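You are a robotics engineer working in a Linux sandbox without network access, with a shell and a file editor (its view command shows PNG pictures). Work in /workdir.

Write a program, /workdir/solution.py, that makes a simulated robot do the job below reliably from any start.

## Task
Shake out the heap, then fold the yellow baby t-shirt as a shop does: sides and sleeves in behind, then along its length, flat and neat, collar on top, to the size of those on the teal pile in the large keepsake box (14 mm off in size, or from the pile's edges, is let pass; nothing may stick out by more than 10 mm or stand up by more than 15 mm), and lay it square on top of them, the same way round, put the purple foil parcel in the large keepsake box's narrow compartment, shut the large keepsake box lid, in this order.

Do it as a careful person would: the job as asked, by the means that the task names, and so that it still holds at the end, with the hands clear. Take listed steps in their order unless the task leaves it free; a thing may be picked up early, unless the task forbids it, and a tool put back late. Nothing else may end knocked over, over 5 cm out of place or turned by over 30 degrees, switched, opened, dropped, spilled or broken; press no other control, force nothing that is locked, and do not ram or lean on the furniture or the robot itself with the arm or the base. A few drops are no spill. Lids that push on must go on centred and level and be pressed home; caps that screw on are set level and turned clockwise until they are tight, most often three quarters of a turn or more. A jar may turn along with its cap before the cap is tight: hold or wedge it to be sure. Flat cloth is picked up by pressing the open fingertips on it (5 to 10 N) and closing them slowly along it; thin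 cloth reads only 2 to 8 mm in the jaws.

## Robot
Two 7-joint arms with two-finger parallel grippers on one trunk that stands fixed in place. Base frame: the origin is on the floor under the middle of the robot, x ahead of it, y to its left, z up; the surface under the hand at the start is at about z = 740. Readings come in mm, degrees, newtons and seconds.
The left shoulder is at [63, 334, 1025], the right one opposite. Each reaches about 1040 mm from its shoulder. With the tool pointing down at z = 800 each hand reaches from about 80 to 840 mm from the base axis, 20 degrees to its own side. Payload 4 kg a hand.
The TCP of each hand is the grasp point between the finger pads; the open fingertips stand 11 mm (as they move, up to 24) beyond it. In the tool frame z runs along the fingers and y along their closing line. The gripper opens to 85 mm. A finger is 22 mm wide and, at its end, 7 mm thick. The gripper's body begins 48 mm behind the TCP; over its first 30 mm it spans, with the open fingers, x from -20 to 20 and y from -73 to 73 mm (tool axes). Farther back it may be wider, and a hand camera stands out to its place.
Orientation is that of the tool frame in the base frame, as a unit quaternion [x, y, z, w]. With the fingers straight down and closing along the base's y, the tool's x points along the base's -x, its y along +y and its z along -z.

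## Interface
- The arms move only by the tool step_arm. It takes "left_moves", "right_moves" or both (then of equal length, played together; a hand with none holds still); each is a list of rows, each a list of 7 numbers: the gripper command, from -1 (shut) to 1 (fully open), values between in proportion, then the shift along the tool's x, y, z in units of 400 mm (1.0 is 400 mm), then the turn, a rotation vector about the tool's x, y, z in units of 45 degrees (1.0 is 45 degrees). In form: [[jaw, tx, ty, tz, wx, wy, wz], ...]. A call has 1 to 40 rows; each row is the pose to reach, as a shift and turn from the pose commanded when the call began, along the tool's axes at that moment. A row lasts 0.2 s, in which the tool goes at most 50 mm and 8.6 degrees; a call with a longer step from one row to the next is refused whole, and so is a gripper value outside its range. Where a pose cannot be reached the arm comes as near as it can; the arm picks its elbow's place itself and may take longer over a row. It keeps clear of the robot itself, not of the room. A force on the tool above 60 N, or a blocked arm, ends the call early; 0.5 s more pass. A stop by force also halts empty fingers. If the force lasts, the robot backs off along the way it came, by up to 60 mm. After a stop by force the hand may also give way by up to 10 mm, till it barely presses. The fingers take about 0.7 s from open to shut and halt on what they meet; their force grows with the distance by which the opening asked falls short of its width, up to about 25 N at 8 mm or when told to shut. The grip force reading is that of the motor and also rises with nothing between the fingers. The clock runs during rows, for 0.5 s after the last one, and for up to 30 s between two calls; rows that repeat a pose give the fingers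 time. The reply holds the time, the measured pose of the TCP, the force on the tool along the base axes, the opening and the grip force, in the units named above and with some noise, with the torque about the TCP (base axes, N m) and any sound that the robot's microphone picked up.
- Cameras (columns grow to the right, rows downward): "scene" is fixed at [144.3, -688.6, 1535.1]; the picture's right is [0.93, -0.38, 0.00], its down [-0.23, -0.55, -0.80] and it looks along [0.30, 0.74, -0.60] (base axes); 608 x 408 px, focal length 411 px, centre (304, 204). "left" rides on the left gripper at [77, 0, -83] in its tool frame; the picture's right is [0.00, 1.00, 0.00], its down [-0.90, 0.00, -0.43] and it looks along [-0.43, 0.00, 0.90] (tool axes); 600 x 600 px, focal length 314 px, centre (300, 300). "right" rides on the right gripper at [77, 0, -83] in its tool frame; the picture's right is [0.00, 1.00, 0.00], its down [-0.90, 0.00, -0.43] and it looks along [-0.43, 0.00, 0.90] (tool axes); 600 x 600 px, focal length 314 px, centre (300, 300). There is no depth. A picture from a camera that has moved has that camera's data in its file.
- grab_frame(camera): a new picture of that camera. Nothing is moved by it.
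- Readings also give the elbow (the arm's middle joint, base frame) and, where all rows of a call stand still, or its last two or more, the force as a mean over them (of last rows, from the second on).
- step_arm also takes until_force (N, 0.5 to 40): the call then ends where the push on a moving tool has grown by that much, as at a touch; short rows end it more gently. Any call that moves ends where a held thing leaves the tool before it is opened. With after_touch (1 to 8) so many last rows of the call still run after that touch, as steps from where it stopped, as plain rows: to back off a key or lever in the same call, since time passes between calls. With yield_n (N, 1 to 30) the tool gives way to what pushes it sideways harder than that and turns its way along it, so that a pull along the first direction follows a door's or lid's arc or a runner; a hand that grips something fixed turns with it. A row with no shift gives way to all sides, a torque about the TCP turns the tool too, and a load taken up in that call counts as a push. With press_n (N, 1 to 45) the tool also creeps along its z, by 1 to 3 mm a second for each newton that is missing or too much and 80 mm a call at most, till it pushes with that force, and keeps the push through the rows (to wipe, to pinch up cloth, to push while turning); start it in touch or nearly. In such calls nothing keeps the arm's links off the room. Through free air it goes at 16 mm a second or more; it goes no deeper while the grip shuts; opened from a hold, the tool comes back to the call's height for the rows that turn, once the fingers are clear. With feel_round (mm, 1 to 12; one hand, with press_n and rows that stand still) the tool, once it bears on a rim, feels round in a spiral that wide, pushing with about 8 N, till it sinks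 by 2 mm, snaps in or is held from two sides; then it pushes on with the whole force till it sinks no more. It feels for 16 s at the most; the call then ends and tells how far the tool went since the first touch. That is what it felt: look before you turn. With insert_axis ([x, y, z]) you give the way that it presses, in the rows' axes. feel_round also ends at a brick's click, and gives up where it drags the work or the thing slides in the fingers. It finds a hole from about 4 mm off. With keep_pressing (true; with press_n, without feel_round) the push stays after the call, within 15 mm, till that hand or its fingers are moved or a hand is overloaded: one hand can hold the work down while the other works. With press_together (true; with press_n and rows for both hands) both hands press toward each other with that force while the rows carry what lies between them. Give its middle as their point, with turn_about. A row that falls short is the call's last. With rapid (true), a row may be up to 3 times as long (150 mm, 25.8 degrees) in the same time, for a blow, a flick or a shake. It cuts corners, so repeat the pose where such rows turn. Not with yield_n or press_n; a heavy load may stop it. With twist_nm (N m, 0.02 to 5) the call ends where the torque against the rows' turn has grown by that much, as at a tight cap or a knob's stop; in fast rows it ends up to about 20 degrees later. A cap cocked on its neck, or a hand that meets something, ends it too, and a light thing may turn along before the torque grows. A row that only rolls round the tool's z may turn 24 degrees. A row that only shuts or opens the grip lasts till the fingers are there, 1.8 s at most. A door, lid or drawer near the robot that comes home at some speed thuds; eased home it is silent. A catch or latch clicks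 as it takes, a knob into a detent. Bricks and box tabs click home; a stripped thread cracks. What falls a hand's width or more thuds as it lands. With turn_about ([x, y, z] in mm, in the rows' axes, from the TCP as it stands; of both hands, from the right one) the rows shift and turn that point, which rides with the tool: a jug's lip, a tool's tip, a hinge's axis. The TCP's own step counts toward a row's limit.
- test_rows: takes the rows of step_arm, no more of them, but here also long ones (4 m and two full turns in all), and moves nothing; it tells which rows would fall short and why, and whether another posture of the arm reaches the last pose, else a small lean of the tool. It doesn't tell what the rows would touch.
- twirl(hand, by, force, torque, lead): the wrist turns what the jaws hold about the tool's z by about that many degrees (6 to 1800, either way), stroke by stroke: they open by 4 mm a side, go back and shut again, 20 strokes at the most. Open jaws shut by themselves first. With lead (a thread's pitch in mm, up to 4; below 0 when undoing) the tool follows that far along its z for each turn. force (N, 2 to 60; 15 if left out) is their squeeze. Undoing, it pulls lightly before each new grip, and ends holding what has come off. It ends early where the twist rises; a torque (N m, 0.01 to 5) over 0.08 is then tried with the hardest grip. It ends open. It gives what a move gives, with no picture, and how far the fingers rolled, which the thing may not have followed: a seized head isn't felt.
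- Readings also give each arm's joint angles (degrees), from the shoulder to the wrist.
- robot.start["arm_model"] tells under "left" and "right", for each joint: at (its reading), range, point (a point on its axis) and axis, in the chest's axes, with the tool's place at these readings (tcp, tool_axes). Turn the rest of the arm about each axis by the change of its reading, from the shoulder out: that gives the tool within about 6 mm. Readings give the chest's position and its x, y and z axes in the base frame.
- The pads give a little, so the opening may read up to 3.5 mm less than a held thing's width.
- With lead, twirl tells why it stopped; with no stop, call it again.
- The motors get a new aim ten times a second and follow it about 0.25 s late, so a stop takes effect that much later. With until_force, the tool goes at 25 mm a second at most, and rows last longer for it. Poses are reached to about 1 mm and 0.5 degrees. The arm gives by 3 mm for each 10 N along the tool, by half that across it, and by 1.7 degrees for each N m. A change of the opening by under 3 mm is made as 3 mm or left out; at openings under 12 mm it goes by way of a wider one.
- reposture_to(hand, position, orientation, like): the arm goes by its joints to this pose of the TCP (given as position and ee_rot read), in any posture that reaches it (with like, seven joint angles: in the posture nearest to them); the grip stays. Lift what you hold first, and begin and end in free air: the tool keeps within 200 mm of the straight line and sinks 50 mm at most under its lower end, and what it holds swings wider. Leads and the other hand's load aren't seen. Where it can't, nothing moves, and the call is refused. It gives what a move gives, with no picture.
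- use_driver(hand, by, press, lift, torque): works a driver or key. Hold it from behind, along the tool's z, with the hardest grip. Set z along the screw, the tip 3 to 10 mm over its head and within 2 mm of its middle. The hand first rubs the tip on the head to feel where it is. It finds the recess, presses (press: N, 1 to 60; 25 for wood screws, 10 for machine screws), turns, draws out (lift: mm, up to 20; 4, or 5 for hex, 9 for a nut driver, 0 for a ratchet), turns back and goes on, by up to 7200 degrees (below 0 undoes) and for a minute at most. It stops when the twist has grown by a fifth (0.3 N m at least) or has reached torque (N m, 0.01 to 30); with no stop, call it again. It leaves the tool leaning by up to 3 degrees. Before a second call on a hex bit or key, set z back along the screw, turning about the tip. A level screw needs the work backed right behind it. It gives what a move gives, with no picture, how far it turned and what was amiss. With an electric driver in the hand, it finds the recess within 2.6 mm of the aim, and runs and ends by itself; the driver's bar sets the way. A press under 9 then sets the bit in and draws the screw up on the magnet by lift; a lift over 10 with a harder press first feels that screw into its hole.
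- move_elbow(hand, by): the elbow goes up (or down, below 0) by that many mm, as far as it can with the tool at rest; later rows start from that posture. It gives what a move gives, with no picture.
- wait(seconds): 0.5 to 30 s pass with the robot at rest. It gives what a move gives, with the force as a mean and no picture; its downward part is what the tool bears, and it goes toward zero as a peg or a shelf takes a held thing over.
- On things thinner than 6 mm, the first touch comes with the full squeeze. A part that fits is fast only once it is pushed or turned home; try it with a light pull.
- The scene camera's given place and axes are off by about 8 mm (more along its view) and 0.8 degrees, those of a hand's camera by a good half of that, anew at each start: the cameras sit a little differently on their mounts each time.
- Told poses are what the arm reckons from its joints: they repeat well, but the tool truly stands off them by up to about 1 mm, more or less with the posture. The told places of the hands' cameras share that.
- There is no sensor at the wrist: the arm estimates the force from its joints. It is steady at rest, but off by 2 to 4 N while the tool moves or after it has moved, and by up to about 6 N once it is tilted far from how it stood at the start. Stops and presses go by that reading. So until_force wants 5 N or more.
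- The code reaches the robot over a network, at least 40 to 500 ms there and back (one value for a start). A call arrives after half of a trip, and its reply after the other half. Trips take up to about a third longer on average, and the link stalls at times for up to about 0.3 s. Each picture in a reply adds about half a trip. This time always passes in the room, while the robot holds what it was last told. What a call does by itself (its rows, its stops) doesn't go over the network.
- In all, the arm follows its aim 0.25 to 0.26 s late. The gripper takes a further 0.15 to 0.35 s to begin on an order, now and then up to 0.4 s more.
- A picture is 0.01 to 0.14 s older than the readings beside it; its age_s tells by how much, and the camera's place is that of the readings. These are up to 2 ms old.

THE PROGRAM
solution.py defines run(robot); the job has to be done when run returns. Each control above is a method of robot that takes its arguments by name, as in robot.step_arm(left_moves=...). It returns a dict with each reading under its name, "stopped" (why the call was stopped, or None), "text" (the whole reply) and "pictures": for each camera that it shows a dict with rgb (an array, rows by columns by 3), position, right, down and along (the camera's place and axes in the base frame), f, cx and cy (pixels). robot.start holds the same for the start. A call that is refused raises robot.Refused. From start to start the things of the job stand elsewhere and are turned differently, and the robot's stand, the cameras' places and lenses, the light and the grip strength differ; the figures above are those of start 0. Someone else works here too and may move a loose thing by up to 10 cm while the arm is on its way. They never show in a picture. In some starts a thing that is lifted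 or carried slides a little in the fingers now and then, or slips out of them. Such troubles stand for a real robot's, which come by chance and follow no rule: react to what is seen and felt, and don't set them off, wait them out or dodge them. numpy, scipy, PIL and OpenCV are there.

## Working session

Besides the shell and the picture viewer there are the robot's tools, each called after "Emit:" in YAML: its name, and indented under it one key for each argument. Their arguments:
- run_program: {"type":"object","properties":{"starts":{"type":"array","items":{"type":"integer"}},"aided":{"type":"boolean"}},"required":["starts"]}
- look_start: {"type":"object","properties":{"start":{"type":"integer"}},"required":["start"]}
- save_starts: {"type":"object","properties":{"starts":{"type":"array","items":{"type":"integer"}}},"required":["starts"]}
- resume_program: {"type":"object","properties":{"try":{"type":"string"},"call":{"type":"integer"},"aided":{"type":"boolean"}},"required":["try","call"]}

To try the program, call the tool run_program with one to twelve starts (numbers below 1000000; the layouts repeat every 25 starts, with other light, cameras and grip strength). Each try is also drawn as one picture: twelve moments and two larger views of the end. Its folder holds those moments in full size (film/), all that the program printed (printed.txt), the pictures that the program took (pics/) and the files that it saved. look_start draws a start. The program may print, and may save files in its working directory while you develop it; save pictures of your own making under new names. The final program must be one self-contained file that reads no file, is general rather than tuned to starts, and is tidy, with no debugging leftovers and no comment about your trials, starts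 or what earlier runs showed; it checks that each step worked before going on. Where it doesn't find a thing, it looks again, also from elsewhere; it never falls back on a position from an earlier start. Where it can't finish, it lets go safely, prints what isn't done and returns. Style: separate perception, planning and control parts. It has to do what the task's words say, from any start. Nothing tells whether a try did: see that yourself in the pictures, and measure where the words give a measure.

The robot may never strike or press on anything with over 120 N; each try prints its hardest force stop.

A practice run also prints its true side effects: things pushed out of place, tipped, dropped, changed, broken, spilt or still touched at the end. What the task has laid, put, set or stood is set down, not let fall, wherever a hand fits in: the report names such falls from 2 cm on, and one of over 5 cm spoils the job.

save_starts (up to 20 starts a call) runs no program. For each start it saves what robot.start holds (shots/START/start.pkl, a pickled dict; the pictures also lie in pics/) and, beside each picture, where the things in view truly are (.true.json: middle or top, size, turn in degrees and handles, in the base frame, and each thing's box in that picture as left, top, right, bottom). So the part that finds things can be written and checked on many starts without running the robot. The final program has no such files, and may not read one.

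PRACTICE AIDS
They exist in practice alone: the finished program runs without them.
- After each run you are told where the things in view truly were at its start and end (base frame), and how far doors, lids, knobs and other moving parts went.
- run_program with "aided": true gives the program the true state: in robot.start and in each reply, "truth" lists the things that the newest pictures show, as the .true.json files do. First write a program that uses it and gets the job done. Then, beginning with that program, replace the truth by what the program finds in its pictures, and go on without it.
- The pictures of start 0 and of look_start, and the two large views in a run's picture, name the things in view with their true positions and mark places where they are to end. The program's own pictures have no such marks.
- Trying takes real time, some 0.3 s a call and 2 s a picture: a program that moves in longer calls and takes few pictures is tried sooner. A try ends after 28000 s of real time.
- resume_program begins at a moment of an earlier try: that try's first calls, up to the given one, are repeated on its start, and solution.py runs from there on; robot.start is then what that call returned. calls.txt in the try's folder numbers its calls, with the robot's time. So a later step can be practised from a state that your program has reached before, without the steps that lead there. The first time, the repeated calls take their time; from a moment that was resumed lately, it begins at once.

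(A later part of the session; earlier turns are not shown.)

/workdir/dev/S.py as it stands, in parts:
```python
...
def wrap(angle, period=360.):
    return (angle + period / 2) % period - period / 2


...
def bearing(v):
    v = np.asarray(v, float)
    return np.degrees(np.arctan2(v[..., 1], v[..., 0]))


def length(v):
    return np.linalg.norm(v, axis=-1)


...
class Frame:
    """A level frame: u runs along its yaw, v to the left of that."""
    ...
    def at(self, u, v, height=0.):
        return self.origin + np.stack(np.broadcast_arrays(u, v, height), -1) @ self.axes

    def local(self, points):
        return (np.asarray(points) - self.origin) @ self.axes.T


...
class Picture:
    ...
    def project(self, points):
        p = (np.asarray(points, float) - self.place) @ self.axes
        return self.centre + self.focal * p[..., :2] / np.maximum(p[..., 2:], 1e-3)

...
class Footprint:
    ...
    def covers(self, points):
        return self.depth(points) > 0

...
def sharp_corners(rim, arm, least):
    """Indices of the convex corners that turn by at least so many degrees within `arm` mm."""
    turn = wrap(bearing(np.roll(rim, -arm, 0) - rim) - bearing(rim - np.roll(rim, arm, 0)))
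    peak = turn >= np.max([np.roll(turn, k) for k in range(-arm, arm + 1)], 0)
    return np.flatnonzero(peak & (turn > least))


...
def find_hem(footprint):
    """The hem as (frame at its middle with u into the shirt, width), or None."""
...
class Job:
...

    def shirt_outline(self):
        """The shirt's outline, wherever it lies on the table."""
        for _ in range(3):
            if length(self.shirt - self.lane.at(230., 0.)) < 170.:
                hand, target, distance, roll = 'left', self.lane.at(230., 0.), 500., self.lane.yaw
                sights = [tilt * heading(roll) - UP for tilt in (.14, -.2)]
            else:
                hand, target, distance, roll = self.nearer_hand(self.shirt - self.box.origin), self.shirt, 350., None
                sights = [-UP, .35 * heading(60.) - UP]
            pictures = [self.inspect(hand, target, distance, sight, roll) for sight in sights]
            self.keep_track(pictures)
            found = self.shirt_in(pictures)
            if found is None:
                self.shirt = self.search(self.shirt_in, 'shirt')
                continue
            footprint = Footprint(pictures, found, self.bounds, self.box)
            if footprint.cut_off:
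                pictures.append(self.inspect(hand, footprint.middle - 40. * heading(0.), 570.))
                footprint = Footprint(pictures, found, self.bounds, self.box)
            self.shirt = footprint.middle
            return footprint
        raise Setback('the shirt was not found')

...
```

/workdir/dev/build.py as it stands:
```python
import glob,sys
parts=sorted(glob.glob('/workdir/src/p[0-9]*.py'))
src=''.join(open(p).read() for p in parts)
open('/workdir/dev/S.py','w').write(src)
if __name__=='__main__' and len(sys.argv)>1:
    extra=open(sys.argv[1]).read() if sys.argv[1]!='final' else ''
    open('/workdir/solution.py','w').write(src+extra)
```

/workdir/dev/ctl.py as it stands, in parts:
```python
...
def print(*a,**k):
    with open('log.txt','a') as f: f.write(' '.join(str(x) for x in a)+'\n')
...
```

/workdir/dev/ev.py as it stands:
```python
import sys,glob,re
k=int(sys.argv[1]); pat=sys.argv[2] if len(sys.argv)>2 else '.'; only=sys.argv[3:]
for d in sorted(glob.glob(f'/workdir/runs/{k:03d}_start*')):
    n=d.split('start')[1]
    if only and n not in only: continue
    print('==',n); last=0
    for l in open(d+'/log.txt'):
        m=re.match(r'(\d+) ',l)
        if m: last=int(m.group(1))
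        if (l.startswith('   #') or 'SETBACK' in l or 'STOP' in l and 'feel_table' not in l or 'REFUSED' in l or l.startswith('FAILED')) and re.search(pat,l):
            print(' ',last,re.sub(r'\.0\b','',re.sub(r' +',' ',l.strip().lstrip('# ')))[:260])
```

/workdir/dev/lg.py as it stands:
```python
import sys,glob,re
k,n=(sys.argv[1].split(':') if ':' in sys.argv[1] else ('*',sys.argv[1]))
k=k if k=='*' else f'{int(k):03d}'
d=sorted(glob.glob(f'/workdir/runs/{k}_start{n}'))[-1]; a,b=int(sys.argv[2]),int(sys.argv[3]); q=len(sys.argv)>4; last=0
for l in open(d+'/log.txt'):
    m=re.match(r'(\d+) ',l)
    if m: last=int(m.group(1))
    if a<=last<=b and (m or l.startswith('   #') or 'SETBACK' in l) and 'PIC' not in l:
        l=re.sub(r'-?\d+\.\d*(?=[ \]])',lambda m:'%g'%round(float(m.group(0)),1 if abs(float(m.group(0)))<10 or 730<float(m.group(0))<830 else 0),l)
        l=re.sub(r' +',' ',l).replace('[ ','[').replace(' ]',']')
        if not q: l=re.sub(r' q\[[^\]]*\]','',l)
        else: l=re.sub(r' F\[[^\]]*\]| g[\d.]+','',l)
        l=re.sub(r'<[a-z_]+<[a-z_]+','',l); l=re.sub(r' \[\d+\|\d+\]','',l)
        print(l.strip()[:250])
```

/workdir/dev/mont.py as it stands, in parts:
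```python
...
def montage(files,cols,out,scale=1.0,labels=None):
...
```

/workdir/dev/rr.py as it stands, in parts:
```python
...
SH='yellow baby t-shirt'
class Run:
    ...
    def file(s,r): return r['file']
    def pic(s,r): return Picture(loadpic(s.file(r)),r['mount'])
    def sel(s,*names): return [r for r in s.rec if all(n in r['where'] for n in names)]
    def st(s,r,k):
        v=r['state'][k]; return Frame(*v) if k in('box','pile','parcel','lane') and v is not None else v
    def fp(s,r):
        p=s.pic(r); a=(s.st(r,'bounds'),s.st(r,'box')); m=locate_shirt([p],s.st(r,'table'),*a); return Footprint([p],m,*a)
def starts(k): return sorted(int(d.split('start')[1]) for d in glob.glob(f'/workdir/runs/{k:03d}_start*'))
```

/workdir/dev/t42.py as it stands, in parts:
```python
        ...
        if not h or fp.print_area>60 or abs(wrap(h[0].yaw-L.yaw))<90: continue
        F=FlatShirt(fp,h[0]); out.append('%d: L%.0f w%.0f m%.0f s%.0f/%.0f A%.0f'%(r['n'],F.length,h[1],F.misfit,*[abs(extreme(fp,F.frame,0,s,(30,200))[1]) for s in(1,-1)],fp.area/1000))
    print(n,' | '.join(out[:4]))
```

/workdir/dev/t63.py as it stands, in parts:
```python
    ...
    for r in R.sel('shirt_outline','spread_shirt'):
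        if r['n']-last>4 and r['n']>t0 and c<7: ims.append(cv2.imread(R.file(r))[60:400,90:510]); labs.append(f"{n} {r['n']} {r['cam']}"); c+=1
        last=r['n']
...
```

View /workdir/view/a.png

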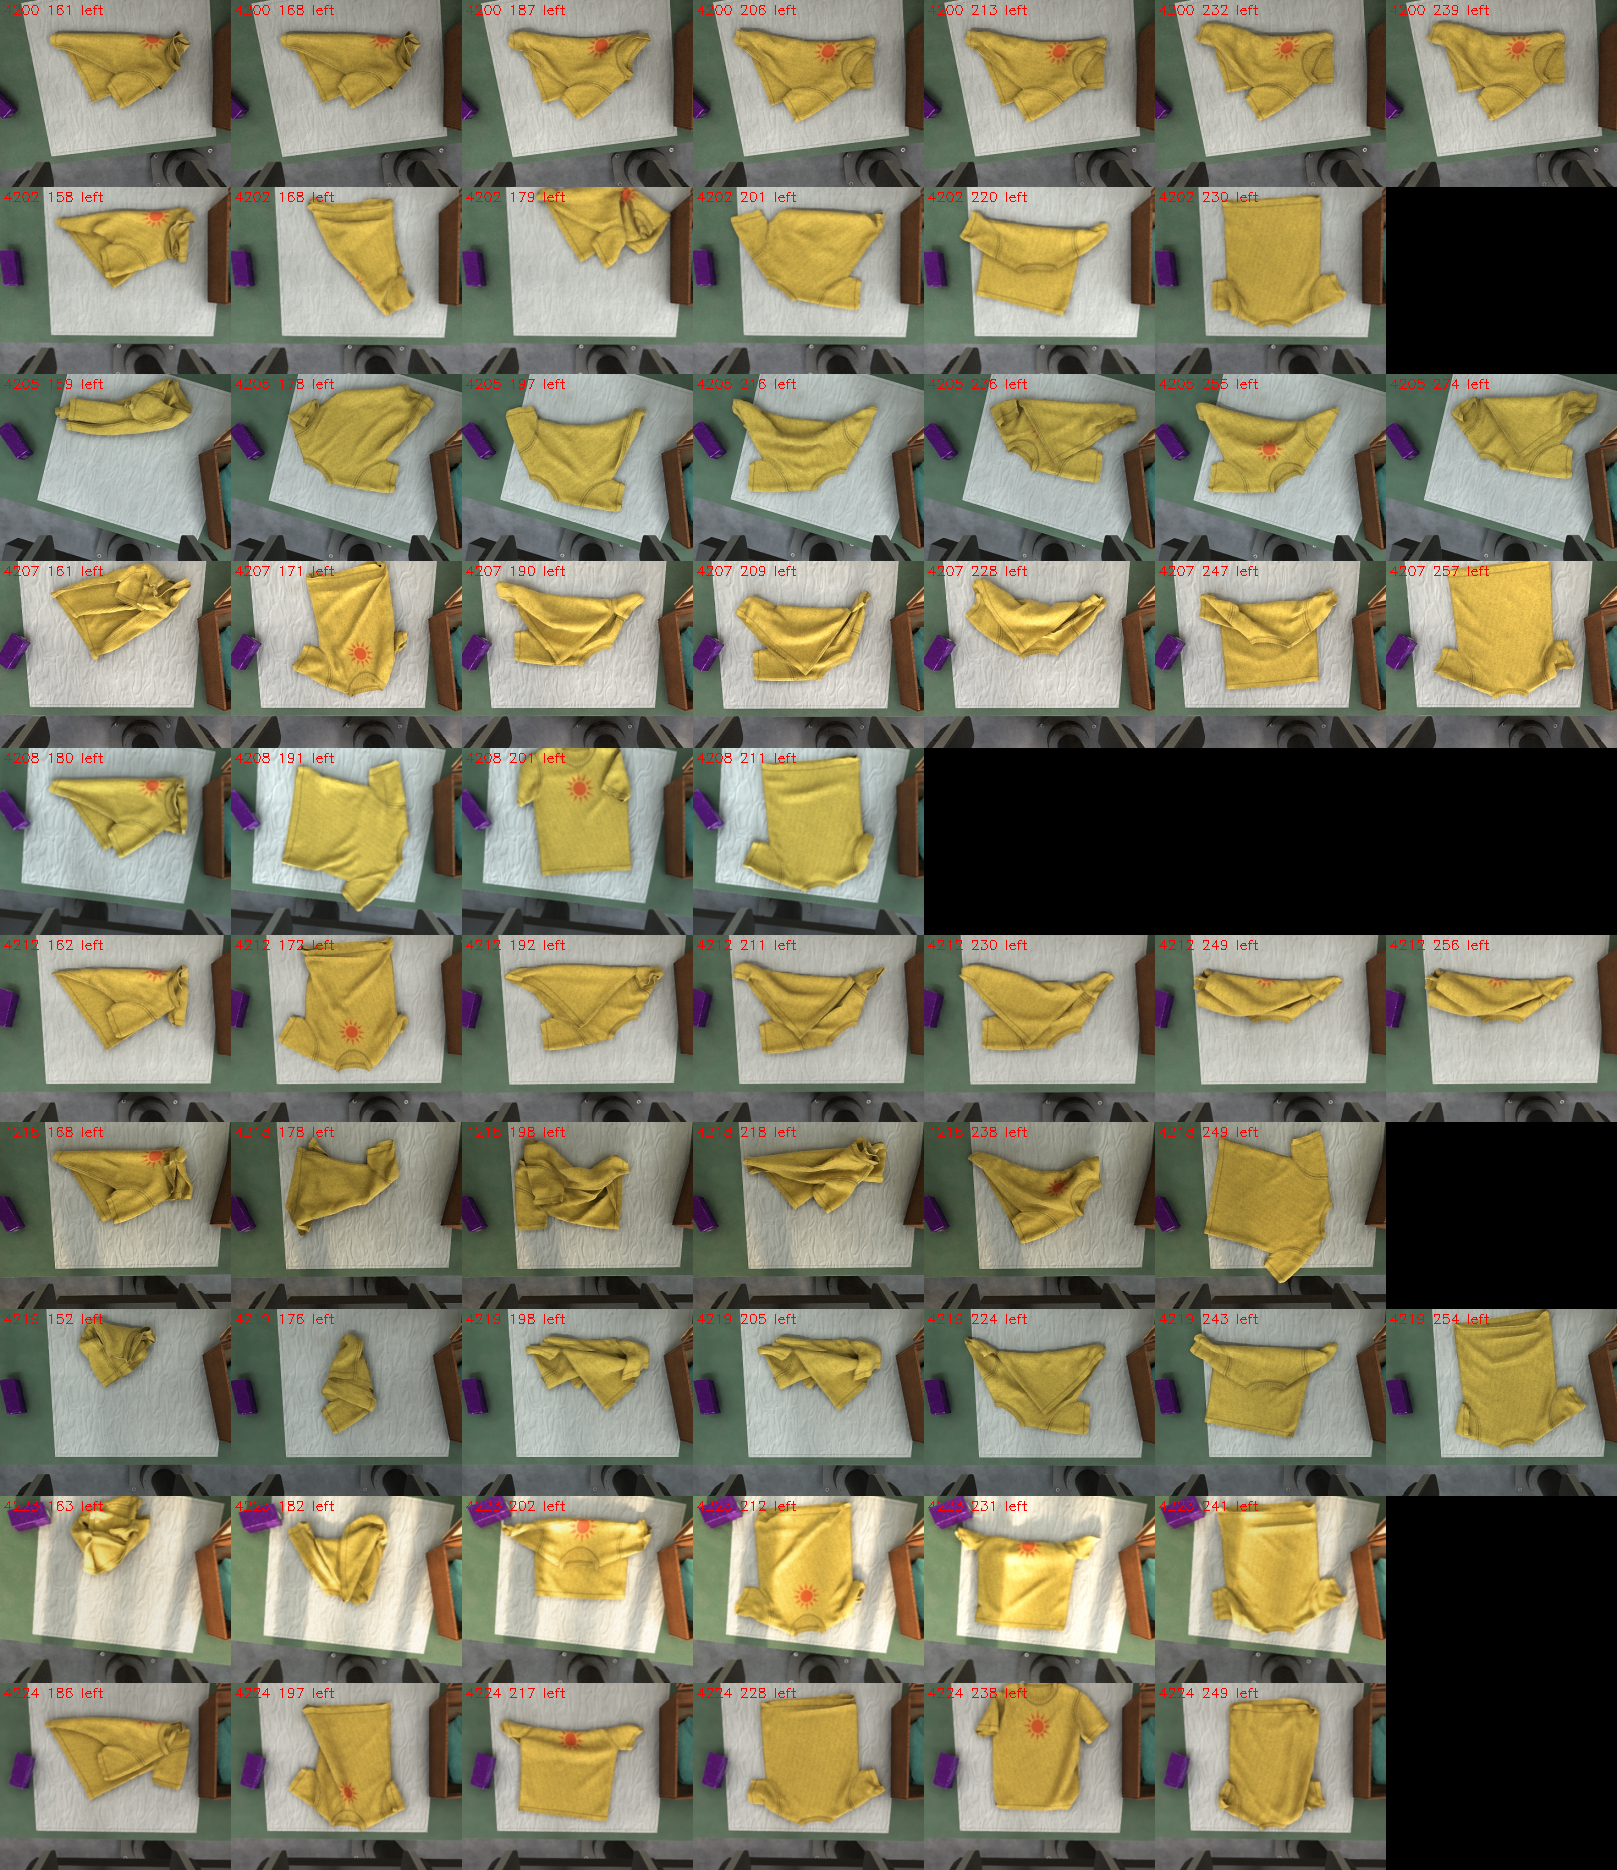

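```bash
cd /workdir/dev; python3 ev.py 034 "find_hem|lay_by_(ends|hem|shoulders) |SETBACK|__init__ \('flaw" 4216 4224 | cut -c1-140 | awk '/^==/{print;next} $1<130||($1>220)'; python3 lg.py 034:4224 252 257 | cut -c1-420; python3 lg.py 034:4214 208 213 | cut -c1-420;  python3 lg.py 034:4207 219 224 | cut -c1-330; grep -h "# teal" ../runs/034_*/log.txt | cut -c1-150; grep -h "__init__ ('flaw" ../runs/034_*/log.txt | awk '{print $4}' | tr '\n' ' '
```

```text
== 4216
  30 find_hem (None, 'area', np.int64(23148), 'print', np.int64(286))
  47 lay_by_ends done
  51 find_hem (None, 'area', np.int64(59108), 'print', np.int64(1078))
  66 lay_by_ends done
  70 find_hem (([286.7, 568.9, 739.7], -6.3, 254.2), 'area', np.int64(66464), 'print', np.int64(1196))
  77 lay_by_hem done
  81 find_hem (([599.7, 545.1, 739.7], 186.1, 249.8), 'area', np.int64(95122), 'print', np.int64(0))
  81 __init__ ('flaw 0.67 width 250 depth 343 sleeves', [[91.5, 207.2], [84.7, -200.9]], 'area', np.int64(95122))
  231 find_hem (None, 'area', np.int64(19173), 'print', np.int64(0))
  232 SETBACK Setback('a move ended early: out of reach') ['spread_shirt', 'take_end', 'take_cloth', 'travel', 'play']
  239 find_hem (None, 'area', np.int64(20230), 'print', np.int64(0))
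  239 SETBACK Setback('the cloth lies out of reach') ['spread_shirt', 'take_end', 'decide']
== 4224
  29 find_hem (None, 'area', np.int64(23816), 'print', np.int64(273))
  44 lay_by_ends done
  48 find_hem (None, 'area', np.int64(57889), 'print', np.int64(1072))
  63 lay_by_ends done
  68 find_hem (([326.2, 309.5, 740], -9.3, 253.9), 'area', np.int64(63981), 'print', np.int64(1128))
  75 lay_by_hem done
  80 find_hem (([619, 265.3, 740], 179.4, 252.6), 'area', np.int64(94109), 'print', np.int64(0))
  80 __init__ ('flaw 0.53 width 253 depth 346 sleeves', [[83.1, 193.6], [86.3, -204.2]], 'area', np.int64(94109))
  225 lay_by_hem done
  230 find_hem (([632.9, 270.8, 740], 185.4, 243.7), 'area', np.int64(92628), 'print', np.int64(0))
  230 __init__ ('flaw 1.01 width 244 depth 337 sleeves', [[93.1, 188.7], [88.4, -202.3]], 'area', np.int64(92628))
  236 lay_by_shoulders done
  240 find_hem (([345.8, 281.9, 740], -1.6, 203.5), 'area', np.int64(85677), 'print', np.int64(1186))
  246 lay_by_hem done
  251 find_hem (([480.3, 391, 740], 262.6, 274.3), 'area', np.int64(81478), 'print', np.int64(0))
  251 __init__ ('flaw 3.79 width 274 depth 301 sleeves', [[152.3, 175.5], [96.5, -183.9]], 'area', np.int64(81478))
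  256 lay_by_shoulders raised a move ended early: out of reach
  256 SETBACK Setback('a move ended early: out of reach') ['spread_shirt', 'new', 'lay_by_shoulders', 'lay_by_edge', 'shake_and_lay', 'carry
252 take_cloth step 27 l[534 150 798.3 -169 -0.3 0.4] F[-1.6 -0.1 0.6] w38 el142 g0.1 r[362 117 798.5 -170 0.2 0.2] F[1.6 0.2 -1] w38 el131 g0
253 take_cloth move 0 l[534 150 799.1 -169 -0.3 0.4] F[-0.7 -0.7 0.3] w38 el52 g0.1
254 take_cloth move 0 r[362 117 799 -170 0.2 0.2] F[-0.2 1.4 -0.8] w38 el3 g0.1
255 take_cloth step 13 l[534 150 742.9 -169 -0 0.2] F[-2.1 -0.3 -1] w2.8 el49 g44 r[362 117 743.9 -170 0.3 0.5] F[0.9 0.5 1.9] w4.4 el4 g8.9
256 carry_cloth step 20 l[389 351 1098 -90 0.1 0.6] F[-0.9 0 -0.6] w2.8 el1 g44 r[389 176 1091 -92 6.7 12] F[0 0.7 -0.3] w3.6 el269 g5.1 !! right hand out of reach, approached as far as the arm can: row 19 (row 19: joint 6, 7 at its end (1 is at the 
# lay_by_shoulders raised a move ended early: out of reach
SETBACK Setback('a move ended early: out of reach') ['spread_shirt', 'new', 'lay_by_shoulders', 'lay_by_edge', 'shake_and_lay', 'carry_cloth', 'carry', 'follow', 'play']
257 put_down_cloth wait 0 l[389 351 1098 -90 0.1 0.6] F[-0.8 0 -0.6] w2.8 el1 g44 r[388 176 1091 -92 6.8 12] F[-0.1 0.7 -0.2] w3.6 el269 g4.9
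208 take_cloth move 0 l[308 24 798.5 134 3.6 -3.4] F[-2 -2.3 0.8] w38 el62 g0
209 take_cloth step 13 l[309 24 744.1 134 3.5 -3.2] F[-0.6 -2 3.1] w3.7 el56 g28 r[445 -112 746.3 135 0.5 0.2] F[0.4 2.4 5.7] w4 el22 g28
210 carry_cloth step 12 l[321 113 1129 98 0.7 -5] F[-0.4 -0.5 0.4] w3.7 el303 g28 r[346 -78 1129 98 -0.2 -0] F[-1.1 1.8 -0.4] w3.7 el1 g28
211 shake_and_lay step 8 l[270 106 1129 98 0.7 -5] F[-2.3 0.4 0.9] w3.7 el299 g28 r[297 -84 1130 98 0.1 0.1] F[-0.1 0.9 -0.7] w3.7 el5 g28
212 carry_cloth step 18 l[467 134 782.1 98 2.2 -15] F[-1.4 1.4 1.4] w3.7 el495 g28 r[506 -55 774.6 98 -0.9 8.1] F[-1.5 1.7 -0.3] w3.7 el24 g28 !! left hand out of reach, approached as far as the arm can: row 16 (row 16: joint 7 at its end (1 is at th
# lay_by_hem raised a move ended early: out of reach
SETBACK Setback('a move ended early: out of reach') ['spread_shirt', 'new', 'lay_by_hem', 'lay_by_edge', 'shake_and_lay', 'carry_cloth', 'carry', 'follow', 'play']
213 put_down_cloth wait 0 l[467 134 782.1 98 2.2 -15] F[-1.4 1.4 1.3] w3.7 el495 g28 r[506 -55 775.1 98 -0.9 8.1] F[-1.5 1.7 -0.3] w3.7 el23 g28
219 catch_low_end step 3 l[399 366 915 -80 16 -89] F[-1.8 -2.6 0.1] w85 el70 g0.1
# hanging_tips [[-17.9, 34.7, -330], [41.5, 19.2, -314]]
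221 catch_low_end step 11 l[578 149 963 -80 15 -89] F[-0.9 -3.2 -1.2] w60 el120 g0
222 catch_low_end step 1 l[577 150 962 -80 15 -89] F[-1.5 -3.9 -0.2] w3.6 el120 g31 STOP stopped in row 1 (left hand): the force on the tool passed its limit at 60 N (the readings are from after the stop); the commanded pose is now the measured one
223 carry_cloth step 10 l[542 351 1152 -90 0.3 -18] F[0 -1.2 -0.8] w3.6 el19 g31 r[542 57 1151 90 0 28] F[-0.1 1.7 -1] w3.6 el5 g31
224 shake_and_lay step 8 l[492 350 1152 -90 0.1 -18] F[-0.8 -1.3 -1.1] w3.6 el21 g32 r[491 57 1151 90 0 28] F[0.3 0.5 -1.5] w3.6 el5 g31
   # teal [('folded teal t-shirt', [1.4, -1.3, -10.0], -94.0)]
   # teal [('folded teal t-shirt', [0.7, -1.1, -10.0], -84.0), ('folded teal t-shirt', [7.1, 2.3, -30.0], -85.0)]
   # teal [('folded teal t-shirt', [2.9, -0.6, -9.5], -62.0)]
   # teal [('folded teal t-shirt', [3.0, 0.6, -11.1], -78.0), ('folded teal t-shirt', [10.2, 5.2, -31.1], -78.0)]
   # teal [('folded teal t-shirt', [-0.1, -0.5, -10.0], -75.0), ('folded teal t-shirt', [6.5, 5.0, -30.0], -76.0)]
   # teal [('folded teal t-shirt', [1.7, 0.7, -9.9], -80.0), ('folded teal t-shirt', [7.7, 5.8, -29.9], -81.0)]
   # teal [('folded teal t-shirt', [1.1, -2.5, -9.6], -74.0)]
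   # teal [('folded teal t-shirt', [0.8, -0.4, -9.7], -88.0), ('folded teal t-shirt', [6.8, 0.4, -29.7], -89.0)]
   # teal [('folded teal t-shirt', [0.1, -0.5, -9.7], -88.0), ('folded teal t-shirt', [6.1, 0.2, -29.7], -89.0)]
   # teal [('folded teal t-shirt', [1.3, -0.6, -10.0], -101.0), ('folded teal t-shirt', [7.2, -9.5, -30.0], -102.0)]
   # teal [('folded teal t-shirt', [3.9, -0.4, -9.8], -73.0), ('folded teal t-shirt', [10.4, 4.0, -29.8], -74.0)]
   # teal [('folded teal t-shirt', [-0.1, -0.4, -10.0], -68.0), ('folded teal t-shirt', [5.8, 3.7, -30.0], -69.0)]
   # teal [('folded teal t-shirt', [0.9, -1.4, -10.0], -85.0), ('folded teal t-shirt', [7.1, 1.1, -30.0], -86.0)]
0.84 0.69 7.85 0.78 0.74 0.73 0.57 0.76 1.47 0.83 0.69 0.57 6.97 0.94 0.67 1.80 1.96 1.82 0.50 0.95 0.81 0.68 0.61 0.86 0.53 1.01 3.79 
```

```bash
cd /workdir/dev; cat > t71.py <<'E'
from rr import *
import S
def cuffs(footprint):
    rim = footprint.rim
    reach = length(rim - footprint.middle)
    out=[]
    for i, j in permutations(sharp_corners(rim, 10, 50.), 2):
        if 40 < length(rim[i] - rim[j]) < 85 and (j - i) % len(rim) < 1.25 * length(rim[i] - rim[j]):
            m=(rim[i]+rim[j])/2; f=Frame(m,bearing(rim[j]-rim[i])+90)
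            far=rim[length(rim-m).argmax()]
            out.append((rim[i],rim[j],far,length(far-m)))
    return out
ims=[];labs=[];data=[]
for k,ns in ((34,starts(34)),(27,[4101])):
  for n in ns:
    R=Run(n,f'{k:03d}'); last=-9; prev=None
    for r in R.sel('shirt_outline','spread_shirt'):
        if r['n']-last>4 and r['n']>40:
            try: F=R.fp(r)
            except Exception: continue
            if (find_hem(F) is None or F.area<50000) and (prev is None or abs(prev-F.area)>400):
                prev=F.area; data.append((n,r['n'],F.rim,F.middle,F.mask,r['truth'].get(SH),r['state']['lane']))
                p=R.pic(r); im=cv2.imread(R.file(r)); P=lambda x:tuple(p.project(x).astype(int))
                for a,b,far,d in cuffs(F):
                    col=(0,0,255) if d>300 else (255,0,0)
                    cv2.line(im,P(a),P(b),col,3); cv2.line(im,P((a+b)/2),P(far),col,1); cv2.putText(im,'%.0f/%.0f'%(length(a-b),d),P((a+b)/2),0,.6,(0,0,0),2)
                ims.append(im[70:340,110:490]); labs.append(f"{n} {r['n']}")
        last=r['n']
pickle.dump(data,open('/tmp/nohem.pkl','wb'))
montage(ims,7,'/workdir/view/a.png',.6,labs)
E
python3 t71.py
```

```text
(no output)
```

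View /workdir/view/a.png

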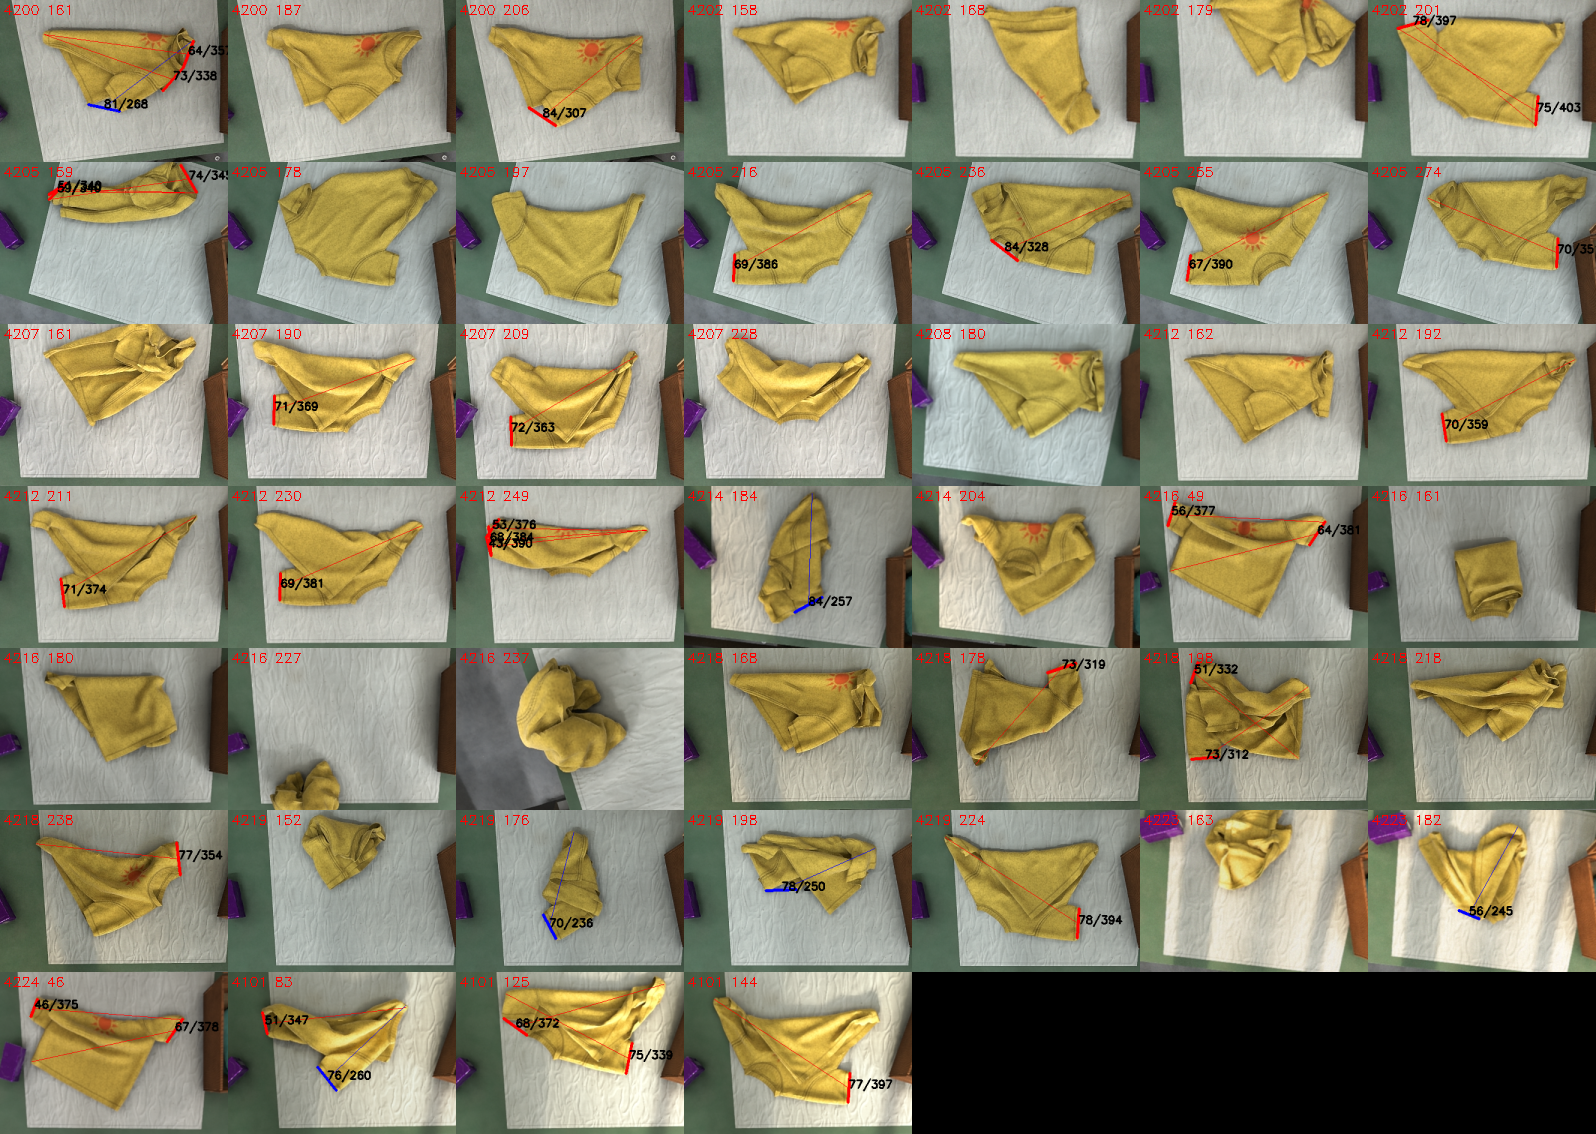

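```bash
cd /workdir/dev; cat > t72.py <<'E'
from rr import *
for n,c in ((4216,49),(4224,46),(4205,178),(4205,197),(4205,236),(4214,204)):
    R=Run(n,'034'); r=[r for r in R.rec if r['n']==c][0]; F=R.fp(r); rim=F.rim; lane=R.st(r,'lane')
    print(n,c,'area',F.area)
    if n==4205:
        ii=sharp_corners(rim,10,50.); print([(i,lane.local(rim[i])[:2].round().tolist()) for i in ii]); continue
    u, v = np.meshgrid(np.linspace(20., 140., 9), np.linspace(-.42, .42, 11))
    for i, j in permutations(sharp_corners(rim, 16, 32.), 2):
        width = length(rim[j] - rim[i])
        if not 190 < width < 290 or (j - i) % len(rim) > 1.3 * width: continue
        hem = Frame((rim[i] + rim[j]) / 2, bearing(rim[j] - rim[i]) + 90.)
        edge = hem.local(np.roll(rim, -i, 0)[:(j - i) % len(rim)])[:, 0]
        beside = [F.covers(hem.at(u[0], s * (width / 2 + 45.))).mean() for s in (1, -1)]
        print('  ',lane.local(hem.origin)[:2],'yaw %.0f w %.0f cov %.2f'%(wrap(hem.yaw-lane.yaw),width,F.covers(hem.at(u, v * width)).mean()),'beside',np.round(beside,2),'edge %.0f'%abs(edge).max())
E
python3 t72.py; ls; sed -n 1,40p t6[4-9].py 2>/dev/null | head -60
```

```text
4216 49 area 60045
   [151.9  94.3] yaw -28 w 258 cov 1.00 beside [0.4 0. ] edge 6
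   [ 208.  -100.3] yaw 55 w 283 cov 0.83 beside [0. 0.] edge 30
   [181.4 -82.2] yaw 55 w 219 cov 0.95 beside [0.  0.2] edge 31
4224 46 area 58543
   [148.1  99.2] yaw -29 w 256 cov 1.00 beside [0.4 0. ] edge 6
   [203.6 -93.9] yaw 55 w 286 cov 0.80 beside [0. 0.] edge 25
   [175.3 -76.8] yaw 54 w 219 cov 0.93 beside [0.  0.2] edge 29
4205 178 area 69922
[(np.int64(2), [351.0, -224.0]), (np.int64(347), [366.0, 83.0]), (np.int64(434), [328.0, 160.0]), (np.int64(566), [204.0, 117.0]), (np.int64(660), [145.0, 49.0]), (np.int64(919), [196.0, -142.0])]
4205 197 area 64754
[(np.int64(64), [142.0, -130.0]), (np.int64(296), [335.0, -176.0]), (np.int64(324), [338.0, -149.0]), (np.int64(632), [347.0, 125.0]), (np.int64(900), [154.0, 134.0]), (np.int64(997), [94.0, 64.0])]
4205 236 area 53850
[(np.int64(417), [342.0, 134.0]), (np.int64(538), [231.0, 88.0]), (np.int64(628), [180.0, 21.0]), (np.int64(816), [152.0, -162.0]), (np.int64(1064), [311.0, -252.0])]
4214 204 area 45620
   [336.1  13. ] yaw -178 w 284 cov 0.82 beside [0. 0.] edge 15
   [217.6  85.6] yaw -59 w 268 cov 0.85 beside [0. 0.] edge 17
   [197.6  71.7] yaw -60 w 219 cov 0.96 beside [0.1 0. ] edge 15
   [171.6 -74.3] yaw 37 w 227 cov 0.96 beside [0. 0.] edge 16
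   [221.6 -56.4] yaw 58 w 278 cov 0.70 beside [0. 0.] edge 85
S.py
__pycache__
build.py
clr.py
ctl.py
dry.py
dryv.py
e1.py
e10.py
e11.py
e12.py
e13.py
e14.py
e15.py
e2.py
e3.py
e30.py
e31.py
e32.py
e4.py
e5.py
e6.py
ed.py
edges.json
ev.py
exp005.py
exp006.py
exp007.py
exp010.py
fake.py
geo.py
kin.py
lastpics.py
lg.py
logs.py
looks.py
mk.sh
mkr.sh
mkres.py
mont.py
relief.py
res_state.py
rr.py
show.py
src_023
summ.py
sv.py
t1.py
t10.py
t11.py
t12.py
t12e.py
t13.py
t14.py
t15.py
t16.py
t17.py
t2.py
t20.py
t21.py
t22.py
t23.py
t24.py
t25.py
t26.py
t27.py
t28.py
t29.py
t3.py
t30.py
t31.py
t32.py
t33.py
t34.py
t35.py
t36.py
t37.py
t4.py
t40.py
t41.py
t42.py
t43.py
t44.py
t45.py
t46.py
t47.py
t48.py
t5.py
t50.py
t51.py
t52.py
t53.py
t54.py
t55.py
t56.py
t57.py
t58.py
t59.py
t6.py
t60.py
t61.py
t62.py
t63.py
t64.py
t65.py
t66.py
t7.py
t70.py
t71.py
t72.py
t8.py
t9.py
tail.py
v.py
vlib.py
vr.py
from rr import *
R=Run(4101,'027'); rs=[r for r in R.sel('shirt_outline','spread_shirt') if 54<=r['n']<=58]
ps=[R.pic(r) for r in rs]; r=rs[-1]; a=(R.st(r,'bounds'),R.st(r,'box')); fp=Footprint(ps,locate_shirt(ps,R.st(r,'table'),*a),*a)
rim=fp.rim; cs=sharp_corners(rim,16,32.); print(rim[cs]); u, v = np.meshgrid(np.linspace(20., 140., 9), np.linspace(-.42, .42, 11))
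for i,j in permutations(cs,2):
    width=length(rim[j]-rim[i])
    if rim[i][0]>650 and rim[j][0]>650: print(i,j,width,(j-i)%len(rim))
from rr import *
import re
def find_old(picture,box):
    chart = Chart(Frame(box.at(0., 0., PILE_HEIGHT - 6.), box.yaw), *BOX_HALF, 1.); patch = largest_patch(morph(chart.mask(picture, picture.colour("teal")), cv2.MORPH_OPEN, 3)); return Frame(box.at(*extent(box.local(chart.points[patch])).mean(0), PILE_HEIGHT), box.yaw)
for k in (27,):
  for n in starts(k):
    R=Run(n,f'{k:03d}'); rs=[r for r in R.sel('measure_box') if 'shut_lid' not in r['where'] and 'stow_parcel' not in r['where']]
    r=rs[1] if len(rs)>1 else rs[0]; p=R.pic(r); box=refine_box(p,[R.st(r,'box')]); pile=find_pile(p,box); old=find_old(p,box)
    m=re.search(r'teal (\[\[.*\]\])',open(R.dir+'/log.txt').read())
    print(n,old.local(pile.origin)[:2],m and m[1])
from rr import *
ims=[]
for n in (4100,4106,4114):
    R=Run(n,'027'); r=[r for r in R.sel('measure_box') if 'stack_shirt' in r['where']][0]; p=R.pic(r); pile=R.st(r,'pile')
    for t in r['truth'].values():
        if 'teal' in t['name']: print(t, pile.local(np.array(t['centre'])))
    s=.45; u,v=np.meshgrid(np.arange(130,-130,-s),np.arange(115,-115,-s),indexing='ij')
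    px=p.project(pile.at(u,v,-10.)).astype(np.float32); im=cv2.remap(p.rgb,px[...,0],px[...,1],cv2.INTER_CUBIC); im=(np.clip(im/255,0,1)**.55*255).astype(np.uint8).copy()
    f=lambda u,v:(int((115-v)/s),int((130-u)/s))
    cv2.rectangle(im,f(92,81.5),f(-86,-81.5),(255,0,0),1); ims.append(im)
cv2.imwrite('/workdir/view/a.png',np.hstack(ims)[...,::-1])
```

```bash
cd /workdir/dev; cat > t73.py <<'E'
from rr import *
ims=[]
for n,c in ((4205,178),(4205,197),(4205,236)):
    R=Run(n,'034'); r=[r for r in R.rec if r['n']==c][0]; F=R.fp(r); p=R.pic(r); im=cv2.imread(R.file(r))
    for x in p.project(F.rim)[::3]: cv2.circle(im,tuple(x.astype(int)),0,(0,0,255))
    ims.append(im[60:400,150:600])
cv2.imwrite('/workdir/view/a.png',np.hstack(ims))
E
python3 t73.py; python3 ev.py 034 "T stack" 4224 | head -0
```

```text
Exception ignored on flushing sys.stdout:
BrokenPipeError: [Errno 32] Broken pipe
```

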